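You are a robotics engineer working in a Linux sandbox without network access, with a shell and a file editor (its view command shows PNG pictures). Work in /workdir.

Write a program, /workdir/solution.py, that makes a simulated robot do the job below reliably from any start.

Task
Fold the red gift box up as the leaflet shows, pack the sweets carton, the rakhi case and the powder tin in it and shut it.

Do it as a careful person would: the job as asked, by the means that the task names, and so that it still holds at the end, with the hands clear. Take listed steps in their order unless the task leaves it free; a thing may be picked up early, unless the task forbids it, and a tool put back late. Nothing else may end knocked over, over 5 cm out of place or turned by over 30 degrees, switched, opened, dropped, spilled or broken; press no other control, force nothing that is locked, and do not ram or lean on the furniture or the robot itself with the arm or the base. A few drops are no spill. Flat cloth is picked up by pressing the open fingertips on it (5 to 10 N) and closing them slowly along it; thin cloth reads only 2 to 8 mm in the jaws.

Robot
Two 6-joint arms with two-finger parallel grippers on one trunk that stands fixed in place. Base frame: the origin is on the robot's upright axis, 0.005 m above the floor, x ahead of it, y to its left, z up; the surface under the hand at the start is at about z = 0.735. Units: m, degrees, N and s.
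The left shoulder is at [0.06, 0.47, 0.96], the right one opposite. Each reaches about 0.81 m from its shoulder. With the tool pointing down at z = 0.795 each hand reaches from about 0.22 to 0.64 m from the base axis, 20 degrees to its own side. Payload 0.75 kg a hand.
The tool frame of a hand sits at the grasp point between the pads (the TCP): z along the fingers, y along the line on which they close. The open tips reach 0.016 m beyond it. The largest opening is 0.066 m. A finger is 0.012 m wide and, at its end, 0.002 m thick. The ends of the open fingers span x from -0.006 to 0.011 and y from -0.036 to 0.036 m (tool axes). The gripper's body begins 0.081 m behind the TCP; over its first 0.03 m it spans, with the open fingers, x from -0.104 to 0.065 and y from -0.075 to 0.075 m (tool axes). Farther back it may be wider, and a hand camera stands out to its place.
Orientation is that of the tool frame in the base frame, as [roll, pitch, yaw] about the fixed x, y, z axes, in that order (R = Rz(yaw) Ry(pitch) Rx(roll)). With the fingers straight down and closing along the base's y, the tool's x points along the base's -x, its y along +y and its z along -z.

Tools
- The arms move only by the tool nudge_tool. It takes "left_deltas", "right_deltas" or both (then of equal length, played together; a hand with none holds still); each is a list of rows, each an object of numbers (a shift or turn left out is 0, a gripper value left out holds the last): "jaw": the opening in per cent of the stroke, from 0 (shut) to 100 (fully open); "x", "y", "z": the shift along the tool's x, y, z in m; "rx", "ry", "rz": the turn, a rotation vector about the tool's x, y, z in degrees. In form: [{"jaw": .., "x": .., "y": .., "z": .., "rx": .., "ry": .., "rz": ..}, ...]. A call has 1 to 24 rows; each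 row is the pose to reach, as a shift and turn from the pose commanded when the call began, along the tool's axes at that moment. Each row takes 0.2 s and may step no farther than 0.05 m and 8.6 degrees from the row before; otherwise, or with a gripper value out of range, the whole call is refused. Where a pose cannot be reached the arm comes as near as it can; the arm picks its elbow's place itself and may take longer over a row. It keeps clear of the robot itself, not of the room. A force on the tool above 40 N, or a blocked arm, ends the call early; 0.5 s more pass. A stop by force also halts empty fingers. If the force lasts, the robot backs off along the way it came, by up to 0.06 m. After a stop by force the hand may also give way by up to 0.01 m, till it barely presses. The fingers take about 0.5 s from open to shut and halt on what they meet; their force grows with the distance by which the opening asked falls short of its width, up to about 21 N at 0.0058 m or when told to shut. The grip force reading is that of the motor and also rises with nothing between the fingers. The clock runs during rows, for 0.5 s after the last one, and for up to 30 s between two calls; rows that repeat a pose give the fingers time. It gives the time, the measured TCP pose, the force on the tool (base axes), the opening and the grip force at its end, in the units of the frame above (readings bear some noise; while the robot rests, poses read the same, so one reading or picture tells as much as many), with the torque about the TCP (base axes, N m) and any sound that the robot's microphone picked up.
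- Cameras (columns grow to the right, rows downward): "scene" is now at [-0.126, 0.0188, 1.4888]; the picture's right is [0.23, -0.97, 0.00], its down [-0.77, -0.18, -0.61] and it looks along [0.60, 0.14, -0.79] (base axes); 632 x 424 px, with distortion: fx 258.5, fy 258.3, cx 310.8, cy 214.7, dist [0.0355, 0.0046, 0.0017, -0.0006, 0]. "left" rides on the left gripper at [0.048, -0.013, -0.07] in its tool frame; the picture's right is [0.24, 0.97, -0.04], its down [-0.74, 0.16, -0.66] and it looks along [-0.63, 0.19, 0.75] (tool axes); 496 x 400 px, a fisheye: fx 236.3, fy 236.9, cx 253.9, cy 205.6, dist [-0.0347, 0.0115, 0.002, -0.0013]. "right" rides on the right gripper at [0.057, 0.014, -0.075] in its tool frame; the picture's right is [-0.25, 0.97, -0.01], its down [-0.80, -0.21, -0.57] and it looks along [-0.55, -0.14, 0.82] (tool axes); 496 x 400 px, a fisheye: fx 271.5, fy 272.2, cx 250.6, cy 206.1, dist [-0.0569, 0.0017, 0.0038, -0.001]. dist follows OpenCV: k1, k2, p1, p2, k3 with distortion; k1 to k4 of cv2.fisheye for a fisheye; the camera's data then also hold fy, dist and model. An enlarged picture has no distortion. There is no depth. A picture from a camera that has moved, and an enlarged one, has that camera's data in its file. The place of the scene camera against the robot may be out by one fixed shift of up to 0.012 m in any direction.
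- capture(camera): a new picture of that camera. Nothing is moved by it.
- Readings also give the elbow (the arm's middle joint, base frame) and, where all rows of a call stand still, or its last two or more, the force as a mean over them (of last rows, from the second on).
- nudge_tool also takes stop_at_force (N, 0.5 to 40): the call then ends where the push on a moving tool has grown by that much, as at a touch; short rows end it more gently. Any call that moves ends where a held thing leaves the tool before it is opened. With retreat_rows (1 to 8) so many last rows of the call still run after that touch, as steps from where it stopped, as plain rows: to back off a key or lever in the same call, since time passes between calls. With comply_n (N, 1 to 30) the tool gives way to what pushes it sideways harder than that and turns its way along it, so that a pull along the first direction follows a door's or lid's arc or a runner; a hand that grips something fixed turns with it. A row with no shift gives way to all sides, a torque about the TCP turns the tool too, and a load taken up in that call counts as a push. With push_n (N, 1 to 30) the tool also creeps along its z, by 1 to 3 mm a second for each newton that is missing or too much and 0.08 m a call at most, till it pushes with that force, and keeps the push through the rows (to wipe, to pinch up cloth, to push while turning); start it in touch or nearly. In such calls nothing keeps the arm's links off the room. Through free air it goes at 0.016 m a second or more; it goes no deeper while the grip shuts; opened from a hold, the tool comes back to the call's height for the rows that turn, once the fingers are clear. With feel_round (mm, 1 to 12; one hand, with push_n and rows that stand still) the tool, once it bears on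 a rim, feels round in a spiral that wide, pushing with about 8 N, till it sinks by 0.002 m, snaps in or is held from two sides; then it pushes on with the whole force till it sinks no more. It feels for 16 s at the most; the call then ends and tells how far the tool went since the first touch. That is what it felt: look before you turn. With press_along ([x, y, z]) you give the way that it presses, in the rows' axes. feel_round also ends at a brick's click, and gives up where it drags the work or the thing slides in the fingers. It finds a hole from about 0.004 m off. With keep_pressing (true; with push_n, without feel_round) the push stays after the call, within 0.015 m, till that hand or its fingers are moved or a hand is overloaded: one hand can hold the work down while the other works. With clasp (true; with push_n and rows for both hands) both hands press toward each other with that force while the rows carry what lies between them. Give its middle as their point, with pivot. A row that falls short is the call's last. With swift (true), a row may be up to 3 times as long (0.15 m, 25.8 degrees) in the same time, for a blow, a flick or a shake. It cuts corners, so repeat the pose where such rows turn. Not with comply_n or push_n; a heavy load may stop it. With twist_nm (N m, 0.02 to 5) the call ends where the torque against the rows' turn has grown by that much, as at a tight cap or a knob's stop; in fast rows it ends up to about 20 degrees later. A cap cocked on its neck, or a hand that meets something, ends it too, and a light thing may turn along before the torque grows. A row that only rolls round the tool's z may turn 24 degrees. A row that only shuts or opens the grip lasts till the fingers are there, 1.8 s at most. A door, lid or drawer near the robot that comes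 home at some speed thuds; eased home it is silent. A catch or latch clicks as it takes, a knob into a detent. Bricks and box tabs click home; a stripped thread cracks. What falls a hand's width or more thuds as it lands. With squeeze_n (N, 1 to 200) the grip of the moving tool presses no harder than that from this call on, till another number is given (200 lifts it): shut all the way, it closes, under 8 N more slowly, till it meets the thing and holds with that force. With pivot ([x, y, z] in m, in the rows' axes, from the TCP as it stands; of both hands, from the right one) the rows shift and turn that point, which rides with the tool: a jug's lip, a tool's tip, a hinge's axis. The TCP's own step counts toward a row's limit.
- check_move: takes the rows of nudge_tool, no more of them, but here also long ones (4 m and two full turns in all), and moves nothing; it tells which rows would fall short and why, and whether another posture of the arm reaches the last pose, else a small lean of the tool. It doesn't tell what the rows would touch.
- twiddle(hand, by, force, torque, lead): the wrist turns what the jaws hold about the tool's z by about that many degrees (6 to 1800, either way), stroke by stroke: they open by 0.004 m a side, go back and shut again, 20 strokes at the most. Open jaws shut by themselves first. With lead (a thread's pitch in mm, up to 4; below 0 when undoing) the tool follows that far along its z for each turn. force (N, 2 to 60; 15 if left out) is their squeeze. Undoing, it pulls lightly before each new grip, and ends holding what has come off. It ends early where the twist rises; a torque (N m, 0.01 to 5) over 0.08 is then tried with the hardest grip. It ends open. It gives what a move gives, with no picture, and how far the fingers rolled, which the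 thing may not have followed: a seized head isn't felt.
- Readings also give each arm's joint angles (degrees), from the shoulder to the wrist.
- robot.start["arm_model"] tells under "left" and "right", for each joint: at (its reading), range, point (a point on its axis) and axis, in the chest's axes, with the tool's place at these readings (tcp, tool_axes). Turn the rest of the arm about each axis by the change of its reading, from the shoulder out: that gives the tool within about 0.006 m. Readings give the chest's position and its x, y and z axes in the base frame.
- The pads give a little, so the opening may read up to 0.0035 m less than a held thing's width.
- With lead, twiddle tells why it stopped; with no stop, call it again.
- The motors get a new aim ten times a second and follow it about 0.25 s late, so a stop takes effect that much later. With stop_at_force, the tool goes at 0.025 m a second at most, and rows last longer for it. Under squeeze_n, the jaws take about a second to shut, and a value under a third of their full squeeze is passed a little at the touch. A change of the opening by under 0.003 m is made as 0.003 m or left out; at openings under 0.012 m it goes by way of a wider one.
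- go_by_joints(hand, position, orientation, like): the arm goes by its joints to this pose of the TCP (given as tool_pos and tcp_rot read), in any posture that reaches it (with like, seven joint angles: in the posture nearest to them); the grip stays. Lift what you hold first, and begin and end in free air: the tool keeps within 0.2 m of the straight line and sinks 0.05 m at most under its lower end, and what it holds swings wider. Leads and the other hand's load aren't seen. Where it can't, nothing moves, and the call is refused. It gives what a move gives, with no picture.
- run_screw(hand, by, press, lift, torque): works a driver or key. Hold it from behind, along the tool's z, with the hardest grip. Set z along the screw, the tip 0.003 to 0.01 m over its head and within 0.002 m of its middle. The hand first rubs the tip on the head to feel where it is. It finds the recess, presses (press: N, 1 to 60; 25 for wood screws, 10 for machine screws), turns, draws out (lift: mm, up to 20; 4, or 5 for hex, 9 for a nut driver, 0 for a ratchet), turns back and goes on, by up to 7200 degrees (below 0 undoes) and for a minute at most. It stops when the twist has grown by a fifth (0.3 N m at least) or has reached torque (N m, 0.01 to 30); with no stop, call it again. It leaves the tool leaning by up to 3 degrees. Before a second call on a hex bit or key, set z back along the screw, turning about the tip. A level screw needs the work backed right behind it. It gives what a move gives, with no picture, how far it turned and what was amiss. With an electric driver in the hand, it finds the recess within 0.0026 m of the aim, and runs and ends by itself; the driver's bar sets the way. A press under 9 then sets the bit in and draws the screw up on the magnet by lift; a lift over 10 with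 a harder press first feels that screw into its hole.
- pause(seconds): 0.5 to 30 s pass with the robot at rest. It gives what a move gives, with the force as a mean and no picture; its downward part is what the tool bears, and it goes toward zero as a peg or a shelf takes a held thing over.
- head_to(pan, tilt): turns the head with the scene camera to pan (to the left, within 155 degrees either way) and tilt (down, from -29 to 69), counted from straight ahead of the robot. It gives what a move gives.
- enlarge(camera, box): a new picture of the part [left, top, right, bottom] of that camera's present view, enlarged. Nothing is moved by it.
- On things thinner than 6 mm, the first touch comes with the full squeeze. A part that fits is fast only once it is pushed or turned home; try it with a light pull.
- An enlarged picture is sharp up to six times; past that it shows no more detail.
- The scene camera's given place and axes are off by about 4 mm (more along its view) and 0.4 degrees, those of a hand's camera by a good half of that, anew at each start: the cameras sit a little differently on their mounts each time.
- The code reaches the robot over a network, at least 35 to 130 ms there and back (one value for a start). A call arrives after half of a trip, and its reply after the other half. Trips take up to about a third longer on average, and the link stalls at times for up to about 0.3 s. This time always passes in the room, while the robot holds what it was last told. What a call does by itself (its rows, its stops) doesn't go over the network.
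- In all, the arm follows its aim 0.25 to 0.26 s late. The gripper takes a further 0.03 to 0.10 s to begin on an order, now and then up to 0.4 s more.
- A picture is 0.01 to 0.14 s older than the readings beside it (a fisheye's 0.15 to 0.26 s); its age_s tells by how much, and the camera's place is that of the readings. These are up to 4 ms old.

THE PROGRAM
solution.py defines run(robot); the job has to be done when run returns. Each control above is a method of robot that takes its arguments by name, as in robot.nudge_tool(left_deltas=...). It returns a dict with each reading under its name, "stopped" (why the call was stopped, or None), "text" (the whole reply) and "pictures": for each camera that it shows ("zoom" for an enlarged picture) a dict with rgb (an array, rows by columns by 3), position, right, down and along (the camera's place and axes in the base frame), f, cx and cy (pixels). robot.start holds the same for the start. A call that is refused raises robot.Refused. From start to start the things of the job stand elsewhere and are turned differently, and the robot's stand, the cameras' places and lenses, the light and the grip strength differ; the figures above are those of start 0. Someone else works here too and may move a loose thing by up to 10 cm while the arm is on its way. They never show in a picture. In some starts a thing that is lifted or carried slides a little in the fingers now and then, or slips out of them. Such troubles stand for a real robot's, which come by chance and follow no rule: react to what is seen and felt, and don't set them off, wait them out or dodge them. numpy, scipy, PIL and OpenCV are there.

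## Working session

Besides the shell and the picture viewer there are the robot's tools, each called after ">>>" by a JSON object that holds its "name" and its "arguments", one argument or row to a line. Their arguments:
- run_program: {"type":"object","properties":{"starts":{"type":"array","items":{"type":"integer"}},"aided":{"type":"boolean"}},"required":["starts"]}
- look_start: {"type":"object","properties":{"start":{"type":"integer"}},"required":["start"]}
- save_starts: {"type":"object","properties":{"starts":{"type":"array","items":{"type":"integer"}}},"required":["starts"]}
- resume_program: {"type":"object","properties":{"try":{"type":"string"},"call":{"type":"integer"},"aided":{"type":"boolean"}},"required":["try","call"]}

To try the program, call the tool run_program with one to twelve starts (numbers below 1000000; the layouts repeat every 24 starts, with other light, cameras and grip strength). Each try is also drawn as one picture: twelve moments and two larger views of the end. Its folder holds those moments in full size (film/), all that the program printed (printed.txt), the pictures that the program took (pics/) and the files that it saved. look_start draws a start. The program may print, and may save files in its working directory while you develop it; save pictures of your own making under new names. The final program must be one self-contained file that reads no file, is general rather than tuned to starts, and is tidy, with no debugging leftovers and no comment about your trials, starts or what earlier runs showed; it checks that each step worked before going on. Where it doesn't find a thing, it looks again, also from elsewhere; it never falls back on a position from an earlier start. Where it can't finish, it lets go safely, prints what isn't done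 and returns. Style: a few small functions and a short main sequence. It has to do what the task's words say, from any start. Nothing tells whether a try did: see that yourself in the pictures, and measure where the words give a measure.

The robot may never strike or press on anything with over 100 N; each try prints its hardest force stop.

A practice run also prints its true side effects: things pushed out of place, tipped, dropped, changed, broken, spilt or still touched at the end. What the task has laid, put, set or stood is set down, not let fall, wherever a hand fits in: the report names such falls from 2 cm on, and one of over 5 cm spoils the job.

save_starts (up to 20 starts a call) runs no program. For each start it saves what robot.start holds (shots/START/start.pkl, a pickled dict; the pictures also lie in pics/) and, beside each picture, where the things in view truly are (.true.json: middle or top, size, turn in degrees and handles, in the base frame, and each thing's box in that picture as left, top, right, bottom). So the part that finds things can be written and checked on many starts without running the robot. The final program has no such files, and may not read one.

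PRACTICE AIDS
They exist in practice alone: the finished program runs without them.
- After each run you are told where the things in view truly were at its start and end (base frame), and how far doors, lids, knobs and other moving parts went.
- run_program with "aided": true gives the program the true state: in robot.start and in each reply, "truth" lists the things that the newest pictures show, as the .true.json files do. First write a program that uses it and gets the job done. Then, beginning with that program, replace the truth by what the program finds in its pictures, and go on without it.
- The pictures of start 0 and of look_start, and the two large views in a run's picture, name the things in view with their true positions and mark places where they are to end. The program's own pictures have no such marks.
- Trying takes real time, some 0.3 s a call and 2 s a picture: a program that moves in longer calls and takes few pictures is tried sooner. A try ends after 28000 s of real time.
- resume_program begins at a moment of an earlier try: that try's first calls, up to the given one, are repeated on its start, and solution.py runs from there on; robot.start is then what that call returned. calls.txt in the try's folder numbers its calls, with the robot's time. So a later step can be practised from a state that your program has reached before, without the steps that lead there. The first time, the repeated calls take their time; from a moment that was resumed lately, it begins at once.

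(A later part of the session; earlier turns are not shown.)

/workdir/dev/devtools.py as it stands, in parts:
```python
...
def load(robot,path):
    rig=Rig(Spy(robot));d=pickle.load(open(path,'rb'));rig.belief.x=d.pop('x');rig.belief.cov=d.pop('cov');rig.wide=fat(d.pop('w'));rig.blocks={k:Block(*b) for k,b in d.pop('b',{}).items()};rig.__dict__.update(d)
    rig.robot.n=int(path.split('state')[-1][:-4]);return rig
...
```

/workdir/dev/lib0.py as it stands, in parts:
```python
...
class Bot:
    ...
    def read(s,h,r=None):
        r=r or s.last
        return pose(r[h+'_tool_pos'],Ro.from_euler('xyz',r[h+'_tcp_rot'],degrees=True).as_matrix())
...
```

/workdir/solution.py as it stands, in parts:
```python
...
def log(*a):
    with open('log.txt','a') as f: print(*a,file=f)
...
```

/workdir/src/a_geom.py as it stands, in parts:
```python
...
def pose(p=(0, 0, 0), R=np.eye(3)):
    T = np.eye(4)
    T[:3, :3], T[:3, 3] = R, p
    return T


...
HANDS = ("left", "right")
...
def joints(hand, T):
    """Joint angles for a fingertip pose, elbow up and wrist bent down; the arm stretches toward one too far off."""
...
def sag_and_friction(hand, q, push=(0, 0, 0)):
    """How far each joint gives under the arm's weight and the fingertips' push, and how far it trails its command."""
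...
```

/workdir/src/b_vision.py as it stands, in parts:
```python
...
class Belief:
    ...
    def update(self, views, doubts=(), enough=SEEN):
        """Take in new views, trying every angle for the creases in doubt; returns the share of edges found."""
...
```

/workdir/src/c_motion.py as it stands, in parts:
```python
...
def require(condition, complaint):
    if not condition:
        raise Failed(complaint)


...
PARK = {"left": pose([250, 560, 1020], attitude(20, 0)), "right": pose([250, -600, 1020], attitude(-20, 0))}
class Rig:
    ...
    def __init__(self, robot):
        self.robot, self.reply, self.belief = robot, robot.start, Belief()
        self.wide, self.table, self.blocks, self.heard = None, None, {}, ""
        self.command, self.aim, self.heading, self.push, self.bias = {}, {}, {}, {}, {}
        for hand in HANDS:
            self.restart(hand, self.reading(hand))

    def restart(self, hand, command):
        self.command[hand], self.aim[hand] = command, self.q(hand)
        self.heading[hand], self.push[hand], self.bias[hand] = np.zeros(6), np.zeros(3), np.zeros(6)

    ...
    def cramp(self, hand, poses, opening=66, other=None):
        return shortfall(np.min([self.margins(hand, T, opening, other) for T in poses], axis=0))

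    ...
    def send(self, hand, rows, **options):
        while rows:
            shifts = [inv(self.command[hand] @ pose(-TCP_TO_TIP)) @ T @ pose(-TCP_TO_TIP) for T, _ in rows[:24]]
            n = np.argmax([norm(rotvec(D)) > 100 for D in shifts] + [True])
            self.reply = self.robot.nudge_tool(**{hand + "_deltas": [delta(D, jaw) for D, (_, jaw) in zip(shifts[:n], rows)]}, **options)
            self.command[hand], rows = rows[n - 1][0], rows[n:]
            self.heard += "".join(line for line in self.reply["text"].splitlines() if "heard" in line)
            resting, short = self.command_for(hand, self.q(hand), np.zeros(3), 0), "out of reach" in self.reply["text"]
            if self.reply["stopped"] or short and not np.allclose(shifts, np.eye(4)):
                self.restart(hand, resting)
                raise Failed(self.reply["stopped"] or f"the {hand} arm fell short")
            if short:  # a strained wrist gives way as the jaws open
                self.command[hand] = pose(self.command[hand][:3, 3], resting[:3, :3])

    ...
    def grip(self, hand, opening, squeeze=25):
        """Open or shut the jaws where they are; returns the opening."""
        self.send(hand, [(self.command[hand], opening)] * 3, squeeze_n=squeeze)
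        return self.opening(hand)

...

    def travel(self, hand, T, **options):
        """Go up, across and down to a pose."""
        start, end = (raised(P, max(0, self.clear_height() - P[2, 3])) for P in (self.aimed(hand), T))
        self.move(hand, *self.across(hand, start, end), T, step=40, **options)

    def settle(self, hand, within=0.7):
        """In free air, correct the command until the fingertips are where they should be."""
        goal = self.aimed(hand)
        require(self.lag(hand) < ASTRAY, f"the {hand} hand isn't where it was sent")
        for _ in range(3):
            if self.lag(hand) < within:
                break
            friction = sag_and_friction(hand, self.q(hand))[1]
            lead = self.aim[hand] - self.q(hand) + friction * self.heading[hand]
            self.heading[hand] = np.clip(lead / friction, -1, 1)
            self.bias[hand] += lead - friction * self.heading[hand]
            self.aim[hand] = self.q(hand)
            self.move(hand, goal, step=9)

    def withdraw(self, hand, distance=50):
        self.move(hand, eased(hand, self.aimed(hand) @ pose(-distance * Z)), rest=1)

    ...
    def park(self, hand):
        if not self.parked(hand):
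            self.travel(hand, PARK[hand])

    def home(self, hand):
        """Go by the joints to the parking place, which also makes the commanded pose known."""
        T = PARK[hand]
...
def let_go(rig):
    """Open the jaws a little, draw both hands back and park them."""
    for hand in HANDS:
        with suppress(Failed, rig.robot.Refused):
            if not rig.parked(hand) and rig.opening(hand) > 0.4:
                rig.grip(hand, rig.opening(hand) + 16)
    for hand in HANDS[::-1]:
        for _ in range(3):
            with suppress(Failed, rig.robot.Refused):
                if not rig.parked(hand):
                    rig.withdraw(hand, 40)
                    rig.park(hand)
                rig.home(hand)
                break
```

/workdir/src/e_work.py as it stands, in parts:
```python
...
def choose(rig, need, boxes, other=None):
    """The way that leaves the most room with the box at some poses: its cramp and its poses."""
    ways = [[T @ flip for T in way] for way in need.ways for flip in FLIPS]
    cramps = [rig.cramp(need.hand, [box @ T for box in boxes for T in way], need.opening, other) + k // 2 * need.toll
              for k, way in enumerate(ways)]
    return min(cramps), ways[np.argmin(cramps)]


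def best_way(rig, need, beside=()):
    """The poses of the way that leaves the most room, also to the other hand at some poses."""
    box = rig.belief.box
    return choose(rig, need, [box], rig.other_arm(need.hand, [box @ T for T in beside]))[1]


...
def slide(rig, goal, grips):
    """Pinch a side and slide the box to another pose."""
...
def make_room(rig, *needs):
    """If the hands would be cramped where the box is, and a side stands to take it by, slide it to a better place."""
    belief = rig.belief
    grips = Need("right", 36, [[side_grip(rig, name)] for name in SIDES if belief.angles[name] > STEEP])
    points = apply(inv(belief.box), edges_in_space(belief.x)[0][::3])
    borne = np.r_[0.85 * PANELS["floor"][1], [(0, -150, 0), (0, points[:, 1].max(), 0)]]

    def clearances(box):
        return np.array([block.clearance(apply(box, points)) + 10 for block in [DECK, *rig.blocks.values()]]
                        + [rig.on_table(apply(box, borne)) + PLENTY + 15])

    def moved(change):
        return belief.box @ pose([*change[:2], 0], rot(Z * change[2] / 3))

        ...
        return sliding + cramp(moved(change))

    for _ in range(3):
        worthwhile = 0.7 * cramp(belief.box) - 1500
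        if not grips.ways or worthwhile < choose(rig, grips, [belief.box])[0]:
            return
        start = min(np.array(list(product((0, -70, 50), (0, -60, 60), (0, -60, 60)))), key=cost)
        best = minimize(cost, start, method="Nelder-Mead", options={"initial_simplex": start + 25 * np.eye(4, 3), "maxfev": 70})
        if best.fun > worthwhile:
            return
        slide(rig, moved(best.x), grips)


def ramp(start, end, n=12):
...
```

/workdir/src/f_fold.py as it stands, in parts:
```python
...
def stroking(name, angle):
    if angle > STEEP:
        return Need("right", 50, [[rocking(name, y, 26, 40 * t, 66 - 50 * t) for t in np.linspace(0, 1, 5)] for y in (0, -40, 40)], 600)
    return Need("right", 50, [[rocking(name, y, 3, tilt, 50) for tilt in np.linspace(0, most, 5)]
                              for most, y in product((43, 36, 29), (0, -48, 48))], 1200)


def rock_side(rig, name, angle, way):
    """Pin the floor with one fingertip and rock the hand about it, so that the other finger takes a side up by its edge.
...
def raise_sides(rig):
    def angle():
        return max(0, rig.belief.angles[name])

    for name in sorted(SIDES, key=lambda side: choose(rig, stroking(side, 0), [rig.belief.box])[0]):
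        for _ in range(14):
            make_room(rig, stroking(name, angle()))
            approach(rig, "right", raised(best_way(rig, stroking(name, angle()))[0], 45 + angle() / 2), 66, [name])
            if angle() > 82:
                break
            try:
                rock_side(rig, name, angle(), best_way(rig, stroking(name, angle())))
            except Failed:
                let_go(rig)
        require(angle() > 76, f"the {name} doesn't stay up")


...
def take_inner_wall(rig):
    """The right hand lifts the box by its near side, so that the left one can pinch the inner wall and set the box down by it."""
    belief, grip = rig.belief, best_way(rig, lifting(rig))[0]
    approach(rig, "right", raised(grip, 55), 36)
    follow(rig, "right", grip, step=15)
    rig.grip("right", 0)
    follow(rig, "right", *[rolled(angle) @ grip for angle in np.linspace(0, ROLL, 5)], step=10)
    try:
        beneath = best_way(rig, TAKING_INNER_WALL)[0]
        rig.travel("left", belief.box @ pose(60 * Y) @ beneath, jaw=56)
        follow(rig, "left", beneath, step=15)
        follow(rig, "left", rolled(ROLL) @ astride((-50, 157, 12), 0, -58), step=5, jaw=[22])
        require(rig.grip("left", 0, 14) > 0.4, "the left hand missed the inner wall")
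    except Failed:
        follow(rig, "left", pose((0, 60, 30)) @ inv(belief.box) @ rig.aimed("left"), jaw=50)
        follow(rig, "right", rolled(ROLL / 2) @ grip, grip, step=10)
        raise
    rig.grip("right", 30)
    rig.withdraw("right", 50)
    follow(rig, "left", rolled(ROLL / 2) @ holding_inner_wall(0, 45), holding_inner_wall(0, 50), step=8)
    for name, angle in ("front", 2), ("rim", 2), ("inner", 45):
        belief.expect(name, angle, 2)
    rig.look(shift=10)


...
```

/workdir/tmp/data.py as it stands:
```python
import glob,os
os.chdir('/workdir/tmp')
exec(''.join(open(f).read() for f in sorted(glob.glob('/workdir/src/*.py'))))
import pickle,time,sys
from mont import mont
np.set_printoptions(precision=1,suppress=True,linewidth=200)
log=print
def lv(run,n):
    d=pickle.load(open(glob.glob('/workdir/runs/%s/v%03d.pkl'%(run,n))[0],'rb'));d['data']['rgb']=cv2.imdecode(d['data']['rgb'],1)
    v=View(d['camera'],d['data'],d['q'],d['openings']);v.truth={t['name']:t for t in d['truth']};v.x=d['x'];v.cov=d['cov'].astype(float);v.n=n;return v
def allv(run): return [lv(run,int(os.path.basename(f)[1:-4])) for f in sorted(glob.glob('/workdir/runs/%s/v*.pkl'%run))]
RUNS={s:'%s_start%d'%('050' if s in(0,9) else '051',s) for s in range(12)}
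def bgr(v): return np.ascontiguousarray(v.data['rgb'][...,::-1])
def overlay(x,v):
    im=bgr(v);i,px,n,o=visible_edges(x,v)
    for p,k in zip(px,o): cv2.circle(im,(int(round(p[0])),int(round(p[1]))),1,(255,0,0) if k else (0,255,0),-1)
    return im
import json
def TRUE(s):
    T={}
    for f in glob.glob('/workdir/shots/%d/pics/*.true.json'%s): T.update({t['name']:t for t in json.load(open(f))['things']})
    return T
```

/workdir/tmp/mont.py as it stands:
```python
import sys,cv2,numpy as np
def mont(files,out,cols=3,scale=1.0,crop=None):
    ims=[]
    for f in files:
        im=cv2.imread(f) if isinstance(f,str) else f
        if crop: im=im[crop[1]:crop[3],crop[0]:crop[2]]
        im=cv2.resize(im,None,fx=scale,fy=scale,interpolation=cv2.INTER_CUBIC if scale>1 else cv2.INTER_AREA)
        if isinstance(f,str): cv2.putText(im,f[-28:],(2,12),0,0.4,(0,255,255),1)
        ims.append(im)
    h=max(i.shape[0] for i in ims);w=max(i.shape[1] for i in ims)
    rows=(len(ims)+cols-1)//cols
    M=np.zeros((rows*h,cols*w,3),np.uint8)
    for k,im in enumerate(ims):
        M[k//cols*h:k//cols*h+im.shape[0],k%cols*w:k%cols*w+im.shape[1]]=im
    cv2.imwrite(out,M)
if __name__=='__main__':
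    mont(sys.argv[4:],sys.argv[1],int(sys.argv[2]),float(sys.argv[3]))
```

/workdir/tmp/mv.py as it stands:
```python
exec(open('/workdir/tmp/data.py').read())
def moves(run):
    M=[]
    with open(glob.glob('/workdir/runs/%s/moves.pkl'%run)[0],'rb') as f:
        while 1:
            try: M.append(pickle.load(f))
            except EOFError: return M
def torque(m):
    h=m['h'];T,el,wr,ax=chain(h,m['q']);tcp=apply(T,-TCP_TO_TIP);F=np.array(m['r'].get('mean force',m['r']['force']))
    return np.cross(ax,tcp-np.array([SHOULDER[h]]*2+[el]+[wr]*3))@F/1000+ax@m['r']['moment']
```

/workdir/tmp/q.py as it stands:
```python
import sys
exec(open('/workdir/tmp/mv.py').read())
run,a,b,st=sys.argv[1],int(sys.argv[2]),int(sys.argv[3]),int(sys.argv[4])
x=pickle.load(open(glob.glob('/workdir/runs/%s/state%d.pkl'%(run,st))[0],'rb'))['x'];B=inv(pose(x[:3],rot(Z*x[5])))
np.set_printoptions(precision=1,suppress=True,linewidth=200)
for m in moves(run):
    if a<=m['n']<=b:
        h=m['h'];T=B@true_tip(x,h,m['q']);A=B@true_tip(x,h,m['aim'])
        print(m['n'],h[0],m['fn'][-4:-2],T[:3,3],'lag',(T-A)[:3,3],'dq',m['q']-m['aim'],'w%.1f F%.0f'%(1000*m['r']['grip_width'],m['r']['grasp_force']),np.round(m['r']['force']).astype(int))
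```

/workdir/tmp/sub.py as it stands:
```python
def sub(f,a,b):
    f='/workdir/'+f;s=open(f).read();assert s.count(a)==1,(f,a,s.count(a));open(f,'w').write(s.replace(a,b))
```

```bash
cd /workdir && cat > tmp/q2.py <<'EOF'
import glob,re,numpy as np
for f in sorted(glob.glob('runs/0[5-9]*/log.txt')):
    if int(f[5:8])<59: continue
    L=open(f).read().replace("'",'').split('\n');out=[];last=None
    for l in L:
        b=re.search(r'\((-?\d+), (-?\d+), (\d+), (-?\d+), \d+\)',l)
        m=re.search(r'peak \{(far|near) side: (-?\d+)\}',l)
        if m and b and last:
            p=np.array(b.groups(),float);d=p[:2]-last[:2];a=np.radians(p[3]);dx=d@[np.cos(a),np.sin(a)]
            out.append('%s%s(%+.0f)'%(m[1][0],m[2],dx*(1 if m[1]=='far' else -1)))
        if b: last=np.array(b.groups(),float)
    if out: print(f[5:-8],*out)
EOF
python3 tmp/q2.py; grep -h "down = \|squeeze=.)$" runs/05[2-9]*/solution.py runs/06*/solution.py | sort | uniq -c | cut -c1-200
```

```text
      1             follow(rig, "right", *path, step=4, push=down, jaw=wide - 18, squeeze=7)
      1             follow(rig, "right", at(24, inset + 19), at(most, 0.55 * inset), step=3, push=down, jaw=[inset + 19, 0.55 * inset], squeeze=9)
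      2         follow(rig, "right", *path, step=4, push=down, jaw=50 - closing, squeeze=7)
      1         follow(rig, "right", *path, step=4, push=down, jaw=extent - 10, squeeze=7)
     12         follow(rig, "right", *path, step=4, push=down, jaw=wide - 18, squeeze=7)
      8         follow(rig, "right", at(24, inset + 19), at(40, 0.55 * inset), step=3, push=down, jaw=[inset + 19, 0.55 * inset], squeeze=9)
      5         follow(rig, "right", at(24, inset + 19), at(40, 0.66 * inset), step=3, push=down, jaw=[inset + 19, 0.66 * inset], squeeze=9)
      2         follow(rig, "right", at(24, inset + 19), at(most, 0.55 * inset), step=3, push=down, jaw=[inset + 19, 0.55 * inset], squeeze=9)
      1         follow(rig, "right", at(tilt, wide), step=4, push=down, jaw=[wide], squeeze=9)
      2     at, down = partial(rocking, name, inset), -22 * Z
     11     at, wide, down = partial(rocking, name, inset), inset + extent + 7, -22 * Z
      3     at, wide, down = partial(rocking, name, way[0][1, 3], inset), inset + extent + 7, -22 * Z
      2     follow(rig, "right", at(35), step=3, push=down, jaw=[66], squeeze=9)
     11     follow(rig, "right", at(35, wide), step=4, push=down, jaw=[wide], squeeze=9)
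      2     follow(rig, "right", at(min(most, 35), wide), step=4, push=down, jaw=[wide], squeeze=9)
      2     follow(rig, "right", rocking(name, 40, wide), step=3, push=down, jaw=[wide], squeeze=7)
      2     wide, down = min(66, span(5) + 6), -22 * ZTraceback (most recent call last):
  File "/workdir/tmp/q2.py", line 8, in <module>
    if m and b and last:
                   ^^^^
ValueError: The truth value of an array with more than one element is ambiguous. Use a.any() or a.all()
```

```bash
cd /workdir && sed -i 's/and last:/and last is not None:/' tmp/q2.py && python3 tmp/q2.py
```

```text
062_start2 f42(+0) f68(+0) f92(+1) f141(+0) n0(+2) n0(+2) n43(+1) n69(+1) n92(+1) n145(-0)
062_start8 f41(+1) f65(-1) f89(+0)
066_start8 f15(-3) f61(-2) f88(+0) f143(+0) n41(+1) n67(-0) n89(+1) n145(-0)
066_start9 n0(-0) n42(+0) n68(-0) n92(-0) n145(+0) f0(-2) f13(-1) f57(-4) f88(+0) f144(+0)
068_start0 f15(-7) f52(-4) f75(-2) f98(+1) f144(-1) n43(-0) n69(-0) n95(-0) n145(-0)
068_start2 f42(+1) f68(-1) f94(+0) f143(+0) n14(+2) n63(+1) n90(-0) n143(+1)
071_start6 f4(+1) f52(+1) f74(+0) f95(+0) f142(+1) n14(+1) n62(-0) n89(+1) n142(+1)
071_start9 n13(+0) n60(-1) n89(+0) n144(-0) f8(+1) f55(-1) f89(+2) f144(+0)
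073_start5 n41(-0) n64(+1) n73(-0) n95(+2) n143(+1) f0(-3) f0(-4) f0(-5) f0(-3) f1(-4) f6(-6) f52(-4) f72(-4) f92(-2) f143(-1)
073_start6 f42(+1) f67(+0) f93(+1) f142(+0) n42(+2) n66(+2) n94(-0) n142(+1)
073_start7 n43(-0) n68(-0) n92(-0) n144(+1) f13(-1) f60(+0) f90(+0) f144(-1)
073_start9 n42(+0) n67(-0) n92(-0) n145(-1) f4(+1) f49(-2) f71(-1) f96(+0) f144(+0)
```

```bash
cd /workdir && cat > tmp/e.py <<'EOF'
exec(open('tmp/sub.py').read())
sub('src/f_fold.py','inset + extent + 7, -22 * Z','inset + extent + 7, -(22 if steep else 16) * Z')
sub('src/f_fold.py','jaw=wide - 18, squeeze=7','jaw=wide - 16, squeeze=4.5')
EOF
python3 tmp/e.py; ./rs 073_start5 183 1 1
```

```text
(no output)
```

>>> {"name": "resume_program", "arguments": {
  "try": "073_start5",
  "call": 183,
  "aided": true
}}

```text
start 5: the program ran to its end; ended at 566 s after 172 calls; force stops 0; side effects: none; picture: runs/077_start5/film.png
truly, at the start (base frame, m): red gift box middle [0.456, -0.101, 0.742], turned -160.0 degrees; sweets carton middle [0.316, 0.284, 0.759], turned 86.0 degrees; red gift box inside top [0.457, -0.102, 0.743], turned -160.0 degrees; rakhi case middle [0.424, 0.262, 0.758], turned 84.0 degrees; powder tin middle [0.492, 0.232, 0.759], turned 166.0 degrees; red gift box right front ear middle [0.312, -0.046, 0.742], turned to -0.0 degrees (shut 90.0, open 0.0); red gift box front wall middle [0.421, -0.006, 0.742], turned to -0.0 degrees (shut 90.0, open 0.0); small project board middle [0.418, 0.271, 0.745], turned 81.0 degrees; red gift box wall top middle [0.412, 0.02, 0.742], turned to -0.0 degrees (shut 90.0, open 0.0); red gift box right side middle [0.346, -0.141, 0.742], turned to -0.0 degrees (shut 90.0, open 0.0); red gift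 box inner wall middle [0.402, 0.047, 0.742], turned to -0.0 degrees (shut 90.0, open 0.0); red gift box right back ear middle [0.381, -0.235, 0.742], turned to 0.0 degrees (shut 90.0, open 0.0); red gift box left front ear middle [0.531, 0.035, 0.742], turned to -0.0 degrees (shut 90.0, open 0.0); red gift box back wall middle [0.491, -0.195, 0.742], turned to -0.0 degrees (shut 90.0, open 0.0); red gift box left side middle [0.566, -0.06, 0.742], turned to -0.0 degrees (shut 90.0, open 0.0); red gift box left back ear middle [0.6, -0.154, 0.742], turned to 0.0 degrees (shut 90.0, open 0.0)
truly, at the end (base frame, m): red gift box middle [0.389, -0.133, 0.742], turned -164.0 degrees; sweets carton middle [0.316, 0.284, 0.759], turned 86.0 degrees; red gift box inside top [0.389, -0.134, 0.743], turned -164.0 degrees; rakhi case middle [0.424, 0.262, 0.758], turned 84.0 degrees; powder tin middle [0.492, 0.232, 0.759], turned 166.0 degrees; red gift box right lid wing middle [0.341, -0.356, 0.742], turned to 0.2 degrees (shut 90.0, open 0.0); red gift box lid flap middle [0.469, -0.412, 0.742], turned to 0.0 degrees (shut 90.0, open 0.0); red gift box right back ear middle [0.327, -0.254, 0.768], turned to 0.1 degrees (shut 90.0, open 0.0); red gift box lid middle [0.443, -0.323, 0.742], turned to -0.0 degrees (shut 90.0, open 0.0); small project board middle [0.418, 0.271, 0.745], turned 81.0 degrees
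truly, parts that move: red gift box right front ear turns from 90 (shut) to 0 (open) degrees: -0 at the start, -14.2 to 0.2 on the way, 0.1 at the end; red gift box front wall turns from 90 (shut) to 0 (open) degrees: -0 at the start, -0 to 0.1 on the way, 0.1 at the end; red gift box wall top turns from 90 (shut) to 0 (open) degrees: -0 at the start, -0 to -0 on the way, -0 at the end; red gift box right side turns from 90 (shut) to 0 (open) degrees: -0 at the start, -0 to 144.6 on the way, 86.3 at the end; red gift box inner wall turns from 90 (shut) to 0 (open) degrees: -0 at the start, -0 to -0 on the way, -0 at the end; red gift box right back ear turns from 90 (shut) to 0 (open) degrees: 0 at the start, -14.2 to 0.2 on the way, 0.1 at the end; red gift box left front ear turns from 90 (shut) to 0 (open) degrees: -0 at the start, -18.6 to 0.2 on the way, -6.3 at the end; red gift box back wall turns from 90 (shut) to 0 (open) degrees: -0 at the start, -0.3 to -0 on the way, 0 at the end
```

```bash
cd /workdir && ./lg 077 | grep -v look; python3 tmp/q2.py | tail -1
```

```text
 wait [81.7 -2.4 1.7] [121.7 -2.2 30. ] w49.0 F0.1 [8 9 3]
 196 peak {fs 0} (379, -132, 742, 11, 0)
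 wait [81. -4.6 1.8] [119.5 -4.3 29.6] w47.5 F0.0 [8 8 7]
 213 peak {fs 0} (372, -136, 742, 11, 0)
 wait [85.2 -3.1 1.6] [125.4 -3.1 31.4] w50.0 F0.1 [8 7 6]
 230 peak {fs 3} (364, -140, 742, 10, 0)
 wait [84.7 -2.8 2.4] [122.8 -2.9 32.4] w48.5 F5.1 [7 7 7]
 247 peak {fs 40} (353, -144, 742, 10, 0)
 !! 259 stopped in row 24 (right hand) the held thing left the tool; the commanded pose is now the measured one
MISHAP stopped in row 24 (right hand) the held thing left the tool; the commanded pose is now the measured one [rock_s, follow, move, send2, send0, send]
== saved 262 mishap t=411
 wait [88.4 -0.7 2.2] [118.6 -0.8 30.3] w41.3 F4.3 [ 2 3 14]
 282 peak {fs 73} (343, -149, 742, 10, 0)
 wait [88.4 -0.8 2.1] [111.6 -0.7 23.4] w31.5 F0.0 [ 2 2 15]
 298 peak {fs 94} (343, -150, 742, 10, 0)
 !! 299 right hand out of reach, approached as fas the arm can row 1 (row 1 the arm cant take that pose from this posture; short by 0.0 m and 3.0 degrees)
 wait [63. -1.6 2.4] [75.2 -1.6 12.5] w15.8 F2.1 [ 4 1 22]
 313 peak {fs 146} (340, -152, 742, 10, 0)
 slide [ 388.6 -135.5] 16
 grip slide r 0 [92.9 -1.1 24.1] [92.1 -1.1 24.1] w0.8 F33.2 [-4 -2 3]
 wait [-57.8 -0.2 2.6] [-72.4 -0.3 14.8] w19.0 F0.0 [ -8 -10 22]
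 341 peak {ns 145} (385, -135, 742, 16, 0)
== saved 348 next step 2 t=557
 355 end {lid 0, flap 0, nbe 0, nwing 0} (389, -133, 742, 16, 0)
077_start5 f0(-4) f0(-4) f3(-5) f40(-8) f73(-3) f94(+1) f146(+0) n145(+1)
```

```bash
cd /workdir && cat > tmp/q3.py <<'EOF'
exec(open('/workdir/tmp/mv.py').read())
np.set_printoptions(precision=2,suppress=True,linewidth=200)
def free(run,h):
    R=[]
    for m in moves(run):
        fn=[f for f in m['fn'] if f not in('send2','send0','move','follow')]
        if m['h']==h and not norm(m['push']) and fn[-1] in('travel','settle','withdraw'):
            qc=joints(h,m['cmd']);R.append((m['q']-qc,sag_and_friction(h,m['q'])[0],m['heading'],m['q'],m['q']-m['aim']))
    return [np.array(a) for a in zip(*R)]
if __name__!='y':
  for run in '068_start0 068_start2 073_start5 073_start6 073_start7 073_start9'.split():
    for h in HANDS[::-1]:
        e,s,hd,q,lag=free(run,h);out=[]
        for j in range(5):
            ok=(abs(hd[:,j])>0.99)&(abs(e[:,j])<4)&(q[:,4]>25)
            A=np.c_[s[:,j],-hd[:,j],-hd[:,j]*abs(s[:,j])][ok];y=e[ok,j];w=np.ones(len(y))
            for _ in range(12):
                c=np.linalg.lstsq(A*w[:,None],y*w,rcond=None)[0];r=y-A@c;w=1/np.sqrt(1+(r/0.1)**2)
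            out.append('%s %.2f'%(c if j else c[1:2],np.median(abs(r))))
        print(run[-1],h[0],len(e),*out,sep=' | ')
EOF
python3 tmp/q3.py | sed 's/  */ /g'
```

```text
0 | r | 120 | [0.14] 0.09 | [0.98 0.25 0.51] 0.11 | [ 0.95 0.38 -0.24] 0.22 | [1.15 0.07 0.53] 0.09 | [-1.25 0.2 0.32] 0.18
0 | l | 52 | [0.17] 0.08 | [ 1.11 -0.07 0.74] 0.12 | [0.45 0.35 0.31] 0.16 | [1.65 0.13 0.19] 0.11 | [ 3.89 0.19 -2.19] 0.14
2 | r | 77 | [0.17] 0.08 | [1.07 0.15 0.64] 0.10 | [ 1.02 -0.06 1.26] 0.16 | [0.66 0.14 0.12] 0.09 | [ 4.89 0.23 -0.58] 0.11
2 | l | 34 | [0.07] 0.07 | [1.03 0.08 0.65] 0.08 | [0.93 0.25 0.3 ] 0.24 | [ 1.13 0.1 -0.44] 0.09 | [ 2.16 0.07 -0.01] 0.12
5 | r | 110 | [0.23] 0.15 | [1.19 0.4 0.44] 0.21 | [-0.08 -0.33 1.93] 0.46 | [ 6.91 0.17 -5.74] 0.21 | [-21.28 0.15 -0.43] 0.47
5 | l | 21 | [0.12] 0.08 | [ 0.98 -0.15 0.84] 0.08 | [ 0.75 0.63 -0.9 ] 0.27 | [ 1.02 0.25 -1.3 ] 0.19 | [0.92 0.14 1.31] 0.17
6 | r | 119 | [0.14] 0.08 | [1. 0.18 0.62] 0.12 | [ 1.09 0.68 -0.68] 0.20 | [0.47 0.13 0.09] 0.08 | [1.54 0.09 3.8 ] 0.16
6 | l | 65 | [0.11] 0.09 | [0.91 0. 0.79] 0.16 | [ 1.21 -0.79 2.7 ] 0.39 | [ 1.34 0.17 -0.02] 0.13 | [-0.38 0.31 -0.64] 0.27
7 | r | 104 | [0.08] 0.11 | [1.01 0.27 0.52] 0.14 | [1.04 0.19 0.39] 0.18 | [0.62 0.12 0.16] 0.11 | [1.13 0.19 1.66] 0.13
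7 | l | 37 | [0.15] 0.07 | [ 1. -0.18 0.88] 0.11 | [1.05 0.21 0.27] 0.19 | [1.29 0.15 0.05] 0.11 | [ 2.55 0.19 -0.42] 0.22
9 | r | 63 | [0.14] 0.10 | [0.95 0.15 0.61] 0.11 | [ 1.25 0.42 -0.39] 0.13 | [-0.82 0.09 1.3 ] 0.11 | [ 1. 0.12 -0.12] 0.14
9 | l | 22 | [0.06] 0.10 | [0.96 0.15 0.55] 0.18 | [ 0.82 -4.88 9.73] 0.50 | [-0.62 0.2 0.55] 0.10 | [-0.79 0.12 2.49] 0.12
```

```bash
cd /workdir && cat > tmp/q4.py <<'EOF'
import sys
exec(open('/workdir/tmp/mv.py').read())
np.set_printoptions(precision=1,suppress=True,linewidth=200)
run,a,b=sys.argv[1],int(sys.argv[2]),int(sys.argv[3]);h='right'
for m in moves(run):
    fn=[f for f in m['fn'] if f not in('send2','send0','move','follow')]
    if m['h']==h and a<=m['n']<=b and fn[-1]!='grip':
        qc=joints(h,m['cmd']);s,f=sag_and_friction(h,m['q'],m['push'])
        print(m['n'],fn[-1][:6],m['q'][1:5].round().astype(int),'e-sag',(m['q']-qc-s)[:5],''.join('-0+'[int(round(v))+1] for v in m['heading'][:5]),'b',m['bias'][1:3],'f',f[1:3],'%.0f'%m['push'][2])
EOF
python3 tmp/q4.py 073_start5 143 200 | sed 's/  */ /g;s/\[ /[/g'
```

```text
145 slide [31 102 -4 44] e-sag [0.4 -0.5 -0.6 -0.2 0.3] -++-- b [-0.2 0.3] f [0.8 0.4] 0
147 slide [28 109 -4 40] e-sag [-0.4 -0.6 -0.3 0.2 -0. ] +++-- b [-0.2 0.3] f [0.8 0.4] 0
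149 withdr [18 107 -3 51] e-sag [-0.2 0.9 0.5 -0.2 -0.4] +--++ b [-0.2 0.3] f [0.7 0.4] 0
152 travel [20 105 -2 55] e-sag [0.2 -0.8 0.4 -0.4 -0. ] -+-++ b [-0.2 0.3] f [0.7 0.4] 0
155 travel [19 110 -5 45] e-sag [-0.5 -0.3 -0.4 -0.1 -0.2] +++-- b [-0.2 0.3] f [0.7 0.4] 0
158 slide [26 112 -6 37] e-sag [-0.1 -0.5 -0.8 -0.3 0.3] +++-- b [-0.2 0.3] f [0.7 0.4] 0
160 slide [26 112 -9 38] e-sag [-0.2 -0.6 0. -0.1 0.3] ++--- b [-0.2 0.3] f [0.7 0.4] 0
162 withdr [16 111 -8 49] e-sag [-0.1 0.9 0.2 -0.1 -0.1] +--++ b [-0.2 0.3] f [0.7 0.4] 0
165 travel [56 49 -2 76] e-sag [-0.1 -1. -0.2 -0.3 -0.2] -+++- b [-0.2 0.3] f [1. 0.4] 0
168 rock_s [62 44 -1 77] e-sag [0.2 -0.8 -0.1 -0.1 0.2] -+++- b [-0.2 0.3] f [1. 0.4] 0
169 rock_s [63 44 -1 76] e-sag [0.2 -1. -0.1 -0.2 -0.1] -+++- b [-0.2 0.3] f [1. 0.4] 0
170 settle [63 43 -1 76] e-sag [0.3 -0.6 -0. -0. 0. ] -+-0+ b [-0.1 0.3] f [1. 0.4] 0
171 settle [62 44 -1 76] e-sag [0.3 0.9 -0.3 0.1 0. ] --+-- b [-0.1 0.3] f [1. 0.4] 0
172 settle [63 43 -1 76] e-sag [0.3 -1.1 0.4 0. -0.1] -+--+ b [-0.1 0.3] f [1. 0.4] 0
173 rock_s [63 44 -1 75] e-sag [0.2 -0.8 -0.2 -0. -0.3] -++0- b [-0.1 0.3] f [0.8 0.4] -22
175 rock_s [42 93 -56 26] e-sag [-0. 0.9 -0.1 -0. 0.1] +-+-- b [-0.1 0.3] f [0.9 0.4] -22
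179 rock_s [42 91 -49 26] e-sag [-0. -0.9 0.2 1.1 -0.1] -+-++ b [-0.1 0.3] f [0.9 0.4] -22
180 rock_s [40 90 -45 28] e-sag [-0.1 1.6 -0.3 1. -0.3] ---++ b [-0.1 0.3] f [0.9 0.4] 0
181 travel [56 47 -1 78] e-sag [-0.1 -0.1 -1.3 0.2 1.4] -+++- b [-0.1 0.3] f [1. 0.4] 0
184 rock_s [61 46 0 75] e-sag [-0. -0.3 -1.5 0.2 0.9] -+++- b [-0.1 0.3] f [1. 0.4] 0
185 rock_s [61 46 0 75] e-sag [-0. -0.4 -1.6 0.3 1.2] -+++- b [-0.1 0.3] f [1. 0.4] 0
186 settle [61 47 -1 74] e-sag [-0.2 1.5 -1.6 0.2 1.1] +-+-- b [-0.1 1.2] f [1. 0.4] 0
187 settle [61 47 -1 74] e-sag [-0.3 1.8 -1.7 0.1 1. ] +-+++ b [-0.5 1.2] f [1. 0.4] 0
188 settle [61 47 -1 74] e-sag [-0.3 1.7 -1.6 0.3 1.1] +-+0- b [-0.8 1.3] f [1. 0.4] 0
189 rock_s [61 48 0 73] e-sag [-0.3 -0.2 -0.9 0.3 0.6] +++0- b [-0.8 1.3] f [0.8 0.4] -22
191 rock_s [41 95 -57 24] e-sag [-0.8 1.1 -0.6 2.7 0.1] +-+-- b [-0.8 1.3] f [0.9 0.4] -22
195 rock_s [41 93 -51 25] e-sag [-0.4 -0.6 0.1 1.1 0.2] -+-++ b [-0.8 1.3] f [0.9 0.4] -22
196 rock_s [37 93 -46 28] e-sag [-0.1 0.5 0. 1.9 0.4] ---++ b [-0.8 1.3] f [0.9 0.4] 0
197 travel [53 51 -2 75] e-sag [-0.1 -0.7 -1.8 -0. 1.3] -+++- b [-0.8 1.3] f [1. 0.4] 0
200 approa [51 55 -1 74] e-sag [-0.4 1.6 -2.3 0.2 1.5] +-++- b [-0.8 1.3] f [1. 0.4] 0
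```

```bash
cd /workdir && cat tmp/data.py | head -30; ls runs/073_start5 | grep "^v0[5-9]" | tr '\n' ' '; ./lg 073_start5 | sed -n '/next step 1/,/look 85/p' | grep look
```

```text
import glob,os
os.chdir('/workdir/tmp')
exec(''.join(open(f).read() for f in sorted(glob.glob('/workdir/src/*.py'))))
import pickle,time,sys
from mont import mont
np.set_printoptions(precision=1,suppress=True,linewidth=200)
log=print
def lv(run,n):
    d=pickle.load(open(glob.glob('/workdir/runs/%s/v%03d.pkl'%(run,n))[0],'rb'));d['data']['rgb']=cv2.imdecode(d['data']['rgb'],1)
    v=View(d['camera'],d['data'],d['q'],d['openings']);v.truth={t['name']:t for t in d['truth']};v.x=d['x'];v.cov=d['cov'].astype(float);v.n=n;return v
def allv(run): return [lv(run,int(os.path.basename(f)[1:-4])) for f in sorted(glob.glob('/workdir/runs/%s/v*.pkl'%run))]
RUNS={s:'%s_start%d'%('050' if s in(0,9) else '051',s) for s in range(12)}
def bgr(v): return np.ascontiguousarray(v.data['rgb'][...,::-1])
def overlay(x,v):
    im=bgr(v);i,px,n,o=visible_edges(x,v)
    for p,k in zip(px,o): cv2.circle(im,(int(round(p[0])),int(round(p[1]))),1,(255,0,0) if k else (0,255,0),-1)
    return im
import json
def TRUE(s):
    T={}
    for f in glob.glob('/workdir/shots/%d/pics/*.true.json'%s): T.update({t['name']:t for t in json.load(open(f))['things']})
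    return T
v050.pkl v060.pkl v066.pkl v067.pkl v084.pkl v085.pkl v091.pkl v092.pkl v093.pkl v094.pkl v097.pkl v098.pkl  look 36 0.94 [ 458. -100.5 20. ] (456, -101, 742, 20, 0) 
 look 50 0.87 [465.4 -97.1 19.8] (464, -97, 742, 20, 0) ns 22/17.7
 look 67 0.73 [467.2 -95.6 20. ] (465, -96, 742, 20, 0) ns 37/34.6
 look 85 0.76 [463.9 -96.9 20.3] (462, -97, 742, 20, 0) ns 53/34.8
```

```bash
cd /workdir && cat > tmp/e.py <<'EOF'
exec(open('tmp/sub.py').read())
f='src/c_motion.py'
sub(f,'''self.command, self.aim, self.heading, self.push, self.bias = {}, {}, {}, {}, {}''','''self.command, self.sure, self.aim, self.heading, self.push, self.bias = {}, {}, {}, {}, {}, {}''')
sub(f,'''    def restart(self, hand, command):
        self.command[hand], self.aim[hand] = command, self.q(hand)''','''    def restart(self, hand, command, sure=True):
        self.command[hand], self.sure[hand], self.aim[hand] = command, sure, self.q(hand)''')
sub(f,'self.restart(hand, resting)','self.restart(hand, resting, sure=False)')
sub(f,'''self.command[hand] = pose(self.command[hand][:3, 3], resting[:3, :3])''','''self.command[hand], self.sure[hand] = pose(self.command[hand][:3, 3], resting[:3, :3]), False''')
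sub(f,'''    def travel(self, hand, T, **options):
        """Go up, across and down to a pose."""
        start, end''','''    def travel(self, hand, T, **options):
        """Go up, across and down to a pose; by way of the parking place if the commanded pose is in doubt."""
        if not self.sure[hand] and T is not PARK[hand]:
            self.park(hand)
        start, end''')
sub(f,'''            self.travel(hand, PARK[hand])
''','''            self.travel(hand, PARK[hand])
        if not self.sure[hand]:
            self.home(hand)
''')
sub(f,'''                    rig.withdraw(hand, 40)
                    rig.park(hand)
                rig.home(hand)
''','''                    rig.withdraw(hand, 40)
                rig.sure[hand] = False
                rig.park(hand)
''')
f='src/e_work.py'
sub(f,'''    rig.grip("right", 0)
    start = rig.belief.box''','''    require(rig.grip("right", 0) > 0.3, "the right hand missed the side")
    start = rig.belief.box''')
sub(f,'''slide it to a better place."""''','''slide it to a better place.

    Returns how often it was slid."""''')
sub(f,'''    for _ in range(3):
        worthwhile = 0.7 * cramp(belief.box) - 1500
        if not grips.ways or worthwhile < choose(rig, grips, [belief.box])[0]:
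            return
''','''    for slides in range(3):
        worthwhile = 0.7 * cramp(belief.box) - 1500
        if not grips.ways or worthwhile < choose(rig, grips, [belief.box])[0]:
            return slides
''')
sub(f,'''        if best.fun > worthwhile:
            return
        slide(rig, moved(best.x), grips)
''','''        if best.fun > worthwhile:
            return slides
        slide(rig, moved(best.x), grips)
    return 3
''')
f='src/f_fold.py'
sub(f,'''        for _ in range(14):
            make_room(rig, stroking(name, angle()))
            approach''','''        make_room(rig, stroking(name, angle()))
        for _ in range(16):
            approach''')
sub(f,'''                rock_side(rig, name, angle(), best_way(rig, stroking(name, angle())))
''','''                if not make_room(rig, stroking(name, angle())):
                    rock_side(rig, name, angle(), best_way(rig, stroking(name, angle())))
''')
sub('dev/devtools.py',"rig.__dict__.update(d)","rig.__dict__.update(d)")
EOF
python3 tmp/e.py; ./rs 073_start5 164 1 1
```

```text
(no output)
```

>>> {"name": "resume_program", "arguments": {
  "try": "073_start5",
  "call": 164,
  "aided": true
}}

```text
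start 5: the program ran to its end; ended at 458 s after 120 calls; force stops 0; side effects: none; picture: runs/078_start5/film.png
truly, at the start (base frame, m): red gift box middle [0.456, -0.101, 0.742], turned -160.0 degrees; sweets carton middle [0.316, 0.284, 0.759], turned 86.0 degrees; red gift box inside top [0.457, -0.102, 0.743], turned -160.0 degrees; rakhi case middle [0.424, 0.262, 0.758], turned 84.0 degrees; powder tin middle [0.492, 0.232, 0.759], turned 166.0 degrees; red gift box right front ear middle [0.312, -0.046, 0.742], turned to -0.0 degrees (shut 90.0, open 0.0); red gift box front wall middle [0.421, -0.006, 0.742], turned to -0.0 degrees (shut 90.0, open 0.0); small project board middle [0.418, 0.271, 0.745], turned 81.0 degrees; red gift box wall top middle [0.412, 0.02, 0.742], turned to -0.0 degrees (shut 90.0, open 0.0); red gift box right side middle [0.346, -0.141, 0.742], turned to -0.0 degrees (shut 90.0, open 0.0); red gift box inner wall middle [0.402, 0.047, 0.742], turned to -0.0 degrees (shut 90.0, open 0.0); red gift box right back ear middle [0.381, -0.235, 0.742], turned to 0.0 degrees (shut 90.0, open 0.0); red gift box left front ear middle [0.531, 0.035, 0.742], turned to -0.0 degrees (shut 90.0, open 0.0); red gift box back wall middle [0.491, -0.195, 0.742], turned to -0.0 degrees (shut 90.0, open 0.0); red gift box left side middle [0.566, -0.06, 0.742], turned to -0.0 degrees (shut 90.0, open 0.0); red gift box left back ear middle [0.6, -0.154, 0.742], turned to 0.0 degrees (shut 90.0, open 0.0)
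truly, at the end (base frame, m): red gift box middle [0.387, -0.131, 0.742], turned -164.0 degrees; sweets carton middle [0.316, 0.284, 0.759], turned 86.0 degrees; red gift box inside top [0.387, -0.132, 0.743], turned -164.0 degrees; rakhi case middle [0.424, 0.262, 0.758], turned 84.0 degrees; powder tin middle [0.492, 0.232, 0.759], turned 166.0 degrees; red gift box right lid wing middle [0.337, -0.354, 0.742], turned to 0.2 degrees (shut 90.0, open 0.0); red gift box lid flap middle [0.465, -0.411, 0.742], turned to 0.0 degrees (shut 90.0, open 0.0); small project board middle [0.418, 0.271, 0.745], turned 81.0 degrees; red gift box right back ear middle [0.322, -0.252, 0.768], turned to -4.6 degrees (shut 90.0, open 0.0); red gift box lid middle [0.44, -0.321, 0.742], turned to -0.2 degrees (shut 90.0, open 0.0)
truly, parts that move: red gift box right front ear turns from 90 (shut) to 0 (open) degrees: -0 at the start, -17.6 to 0.2 on the way, -4.6 at the end; red gift box front wall turns from 90 (shut) to 0 (open) degrees: -0 at the start, -0 to 0.5 on the way, 0 at the end; red gift box wall top turns from 90 (shut) to 0 (open) degrees: -0 at the start, -0 to -0 on the way, -0 at the end; red gift box right side turns from 90 (shut) to 0 (open) degrees: -0 at the start, -0 to 145.5 on the way, 86.7 at the end; red gift box inner wall turns from 90 (shut) to 0 (open) degrees: -0 at the start, -0 to -0 on the way, -0 at the end; red gift box right back ear turns from 90 (shut) to 0 (open) degrees: 0 at the start, -17.5 to 0.2 on the way, -4.6 at the end; red gift box left front ear turns from 90 (shut) to 0 (open) degrees: -0 at the start, -10.2 to 0.2 on the way, -0.7 at the end; red gift box back wall turns from 90 (shut) to 0 (open) degrees: -0 at the start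, -0.7 to 0.2 on the way, 0.1 at the end
```

```bash
cd /workdir && ./lg 078 | grep -v look; python3 tmp/q2.py | tail -1; ./lg 073_start7 | sed -n '/next step 8/,$p' | cut -c1-150 | head -50
```

```text
 wait [83.5 -3.7 1.1] [123.4 -3.5 29.6] w49.0 F0.1 [7 7 9]
 177 peak {fs 3} (385, -128, 742, 11, 0)
 wait [85.8 -1.3 1.6] [125.8 -1.2 34.4] w51.7 F2.8 [6 6 9]
 193 peak {fs 44} (378, -132, 742, 11, 0)
 wait [89. -3.7 2. ] [121.8 -3.9 32.3] w44.7 F4.8 [ 4 4 10]
 210 peak {fs 65} (369, -136, 742, 11, 0)
 wait [88.4 -1.2 1.5] [115.4 -1.2 26. ] w36.5 F0.1 [ 2 2 17]
 226 peak {fs 85} (366, -137, 742, 12, 0)
 wait [67.8 -2.5 1.6] [78.6 -2.5 10.5] w14.0 F1.8 [ 4 4 21]
 241 peak {fs 143} (364, -139, 742, 12, 0)
 slide [ 387.8 -131.5] 15
 grip slide r 0 [90.9 -1.4 22.4] [90.1 -1.4 22.5] w0.8 F33.1 [-1 1 5]
 wait [-72.3 0.9 14.5] [-57.8 0.6 2.2] w19.0 F0.0 [-10 -10 23]
 271 peak {ns 146} (384, -132, 742, 16, 0)
== saved 277 next step 2 t=449
 284 end {lid 0, flap 0, nbe -5, nwing 0} (387, -131, 742, 16, 0)
078_start5 f3(-3) f44(-4) f65(-3) f85(+0) f143(+0) n146(+1)
== saved 537 next step 8 t=938
 slide [ 327.2 -272.9] -9
 look 540 0.68 [ 314.8 -268.8 11.1] (322, -265, 740, 12, 0) 
 grip slide r 0 [89.2 -1.3 24.5] [88. -1.3 24.5] w1.2 F20.9 [0 1 7]
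 look 547 0.67 [ 325.6 -275.7 -7.2] (333, -272, 740, -7, 0) 
 look 551 0.72 [ 325.6 -275.6 -7.3] (333, -272, 740, -7, 0) 
 look 555 0.78 [ 325.7 -275.2 -7.2] (333, -272, 740, -7, 0) 
 . r [ 50.1 -240.7 181.5] [ 50.1 -277.8 136.7] w58.2 F0.0 [ 1 -1 5]
 562 {lid 16, flap 60, fwing 84, nwing 84} (333, -272, 740, -7, 0)
 !! 564 stopped in row 24 (right hand) the force on the tool passed its limit at 40 N (the readings are from after the stop); the commanded pose is no
MISHAP stopped in row 24 (right hand) the force on the tool passed its limit at 40 N (the readings are from after the stop); the commanded pose is now
== saved 564 mishap t=983
 look 573 0.62 [ 330.1 -269.5 -2.9] (340, -266, 740, -2, 0) back 93/39.5 lid 84/18.1 flap 84/60.1 fbe 89/86.1 fwing 89/79.4 nbe 89/86.2 nwing 89/84.5
 look 577 0.46 0.16 [ 358.1 -413.5 24.1] (340, -266, 740, -2, 0) back 93/39.5 lid 84/18.1 flap 24/60.1 fwing 89/79.4 nwing 89/84.5
MISHAP the box doesnt look as it should [shut, look2, look, require]
== saved 577 mishap t=999
 look 582 0.25 0.14 [ 414.1 -501.5 36.1] (340, -266, 740, -2, 0) back 93/39.5 lid 84/18.1 flap 24/60.1 fwing 89/79.4 nwing 89/84.5
MISHAP the box doesnt look as it should [look2, look, require]
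== saved 582 mishap t=1004
 583 end {back 40, lid 18, flap 60, fbe 86, fwing 79, ns 89, nbe 86, nwing 84} (340, -266, 740, -2, 0)
```

```bash
cd /workdir && python3 tmp/q.py 073_start7 552 570 555 | sed "s/  */ /g;s/'//g"; ls runs/073_start7/ | grep "^v5[5-9]" | tr '\n' ' '; ls runs/073_start7/film; cat > tmp/v.py <<'EOF'
exec(open('/workdir/tmp/data.py').read())
run=sys.argv[1];V=[lv(run,int(n)) for n in sys.argv[3:]]
mont([cv2.resize(overlay(v.x,v) if sys.argv[2]=='o' else bgr(v),(500,int(500*v.rgb.shape[0]/v.rgb.shape[1]))) for v in V],'/workdir/tmp/m.png',3)
EOF
```

```text
553 l [approach, travel] [-74.7 71.2 114.4] lag [ 1. -0.4 0.9] dq [ 0.1 0.4 -1. -0.1 0.9 0.4] w0.0 F16 [1 0 4]
556 l [press, follow] [-75.8 70.7 67.2] lag [ 0.2 -0.3 1.7] dq [-0.1 0.2 -0.9 0.1 1.1 0.3] w0.0 F16 [ 0 -2 4]
557 l [press, settle] [-77.2 70.9 63.1] lag [-1.2 -0.1 -2.4] dq [-0.1 0. 0.5 0. -0.6 -0.6] w0.0 F17 [ 6 -22 -6]
558 l [press, settle] [-77. 70.7 64.7] lag [-1. -0.3 -0.8] dq [-0.1 0. 0.1 0. -0.2 0.3] w0.0 F16 [ 0 -1 -6]
559 l [press, settle] [-76.7 70.2 65.8] lag [-0.7 -0.8 0.3] dq [-0.1 0. -0. 0.1 -0.1 0. ] w0.0 F17 [ 3 -9 -6]
560 l [press, follow] [-76.8 71.6 54. ] lag [-0.8 0.6 0.5] dq [-0. -0.4 0.9 0.1 -0.7 0. ] w0.0 F16 [ 2 -13 13]
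561 r [tuck, follow] [ 50.1 -259.2 159.1] lag [ 0.1 -1.3 -0.7] dq [-0.2 0.5 -0.3 0. 0.4 -0.3] w58.2 F0 [ 1 -1 5]
564 r [tuck, follow] [ 58.6 20.3 138.6] lag [ 8.6 -16.7 59.8] dq [-2.2 -8.3 -2.1 -4.3 8.9 4.6] w58.7 F1 [5 2 6]
565 r [let_go, grip2] [ 58.6 20.2 137.8] lag [-0. -0. -0.8] dq [-0. 0. 0.1 0.2 -0.2 -0.1] w65.7 F0 [6 2 2]
566 r [let_go, withdraw] [ 55.5 10.1 175.6] lag [-1.9 -0.1 -1.7] dq [ 0.2 0. 0.3 -0. -0.1 0.3] w65.5 F0 [ 1 0 -7]
567 r [park, travel] [ -37.3 -330.5 277.2] lag [-2.7 1.2 -2.9] dq [-0.4 -0.5 1. 0.3 -0.4 -0.6] w65.5 F0 [-5 4 -5]
569 l [let_go, withdraw] [-84.7 84. 114.7] lag [ 3.1 -7.4 28.9] dq [-0. -2.6 1. 1. -2.4 -0.8] w0.0 F17 [ 5 -16 -4]
v550.pkl v551.pkl v554.pkl v555.pkl v562.pkl v573.pkl v574.pkl v575.pkl v576.pkl v577.pkl v580.pkl v581.pkl v582.pkl v583.pkl 00_0s.png
01_40s.png
02_68s.png
03_124s.png
04_184s.png
05_262s.png
06_368s.png
07_508s.png
08_671s.png
09_843s.png
10_989s.png
11_1006s.png
```

```bash
cd /workdir && python3 tmp/v.py 073_start7 o 551 555 573 && python3 -c "
import cv2,numpy as np
a=cv2.imread('tmp/m.png');b=cv2.imread('runs/073_start7/film/10_989s.png');print(b.shape);b=cv2.resize(b,(int(b.shape[1]*400/b.shape[0]),400));M=np.zeros((a.shape[0]+400,1500,3),'uint8');M[:a.shape[0]]=a;M[a.shape[0]:,:b.shape[1]]=b;cv2.imwrite('tmp/m.png',M)"
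```

```text
(400, 640, 3)
```

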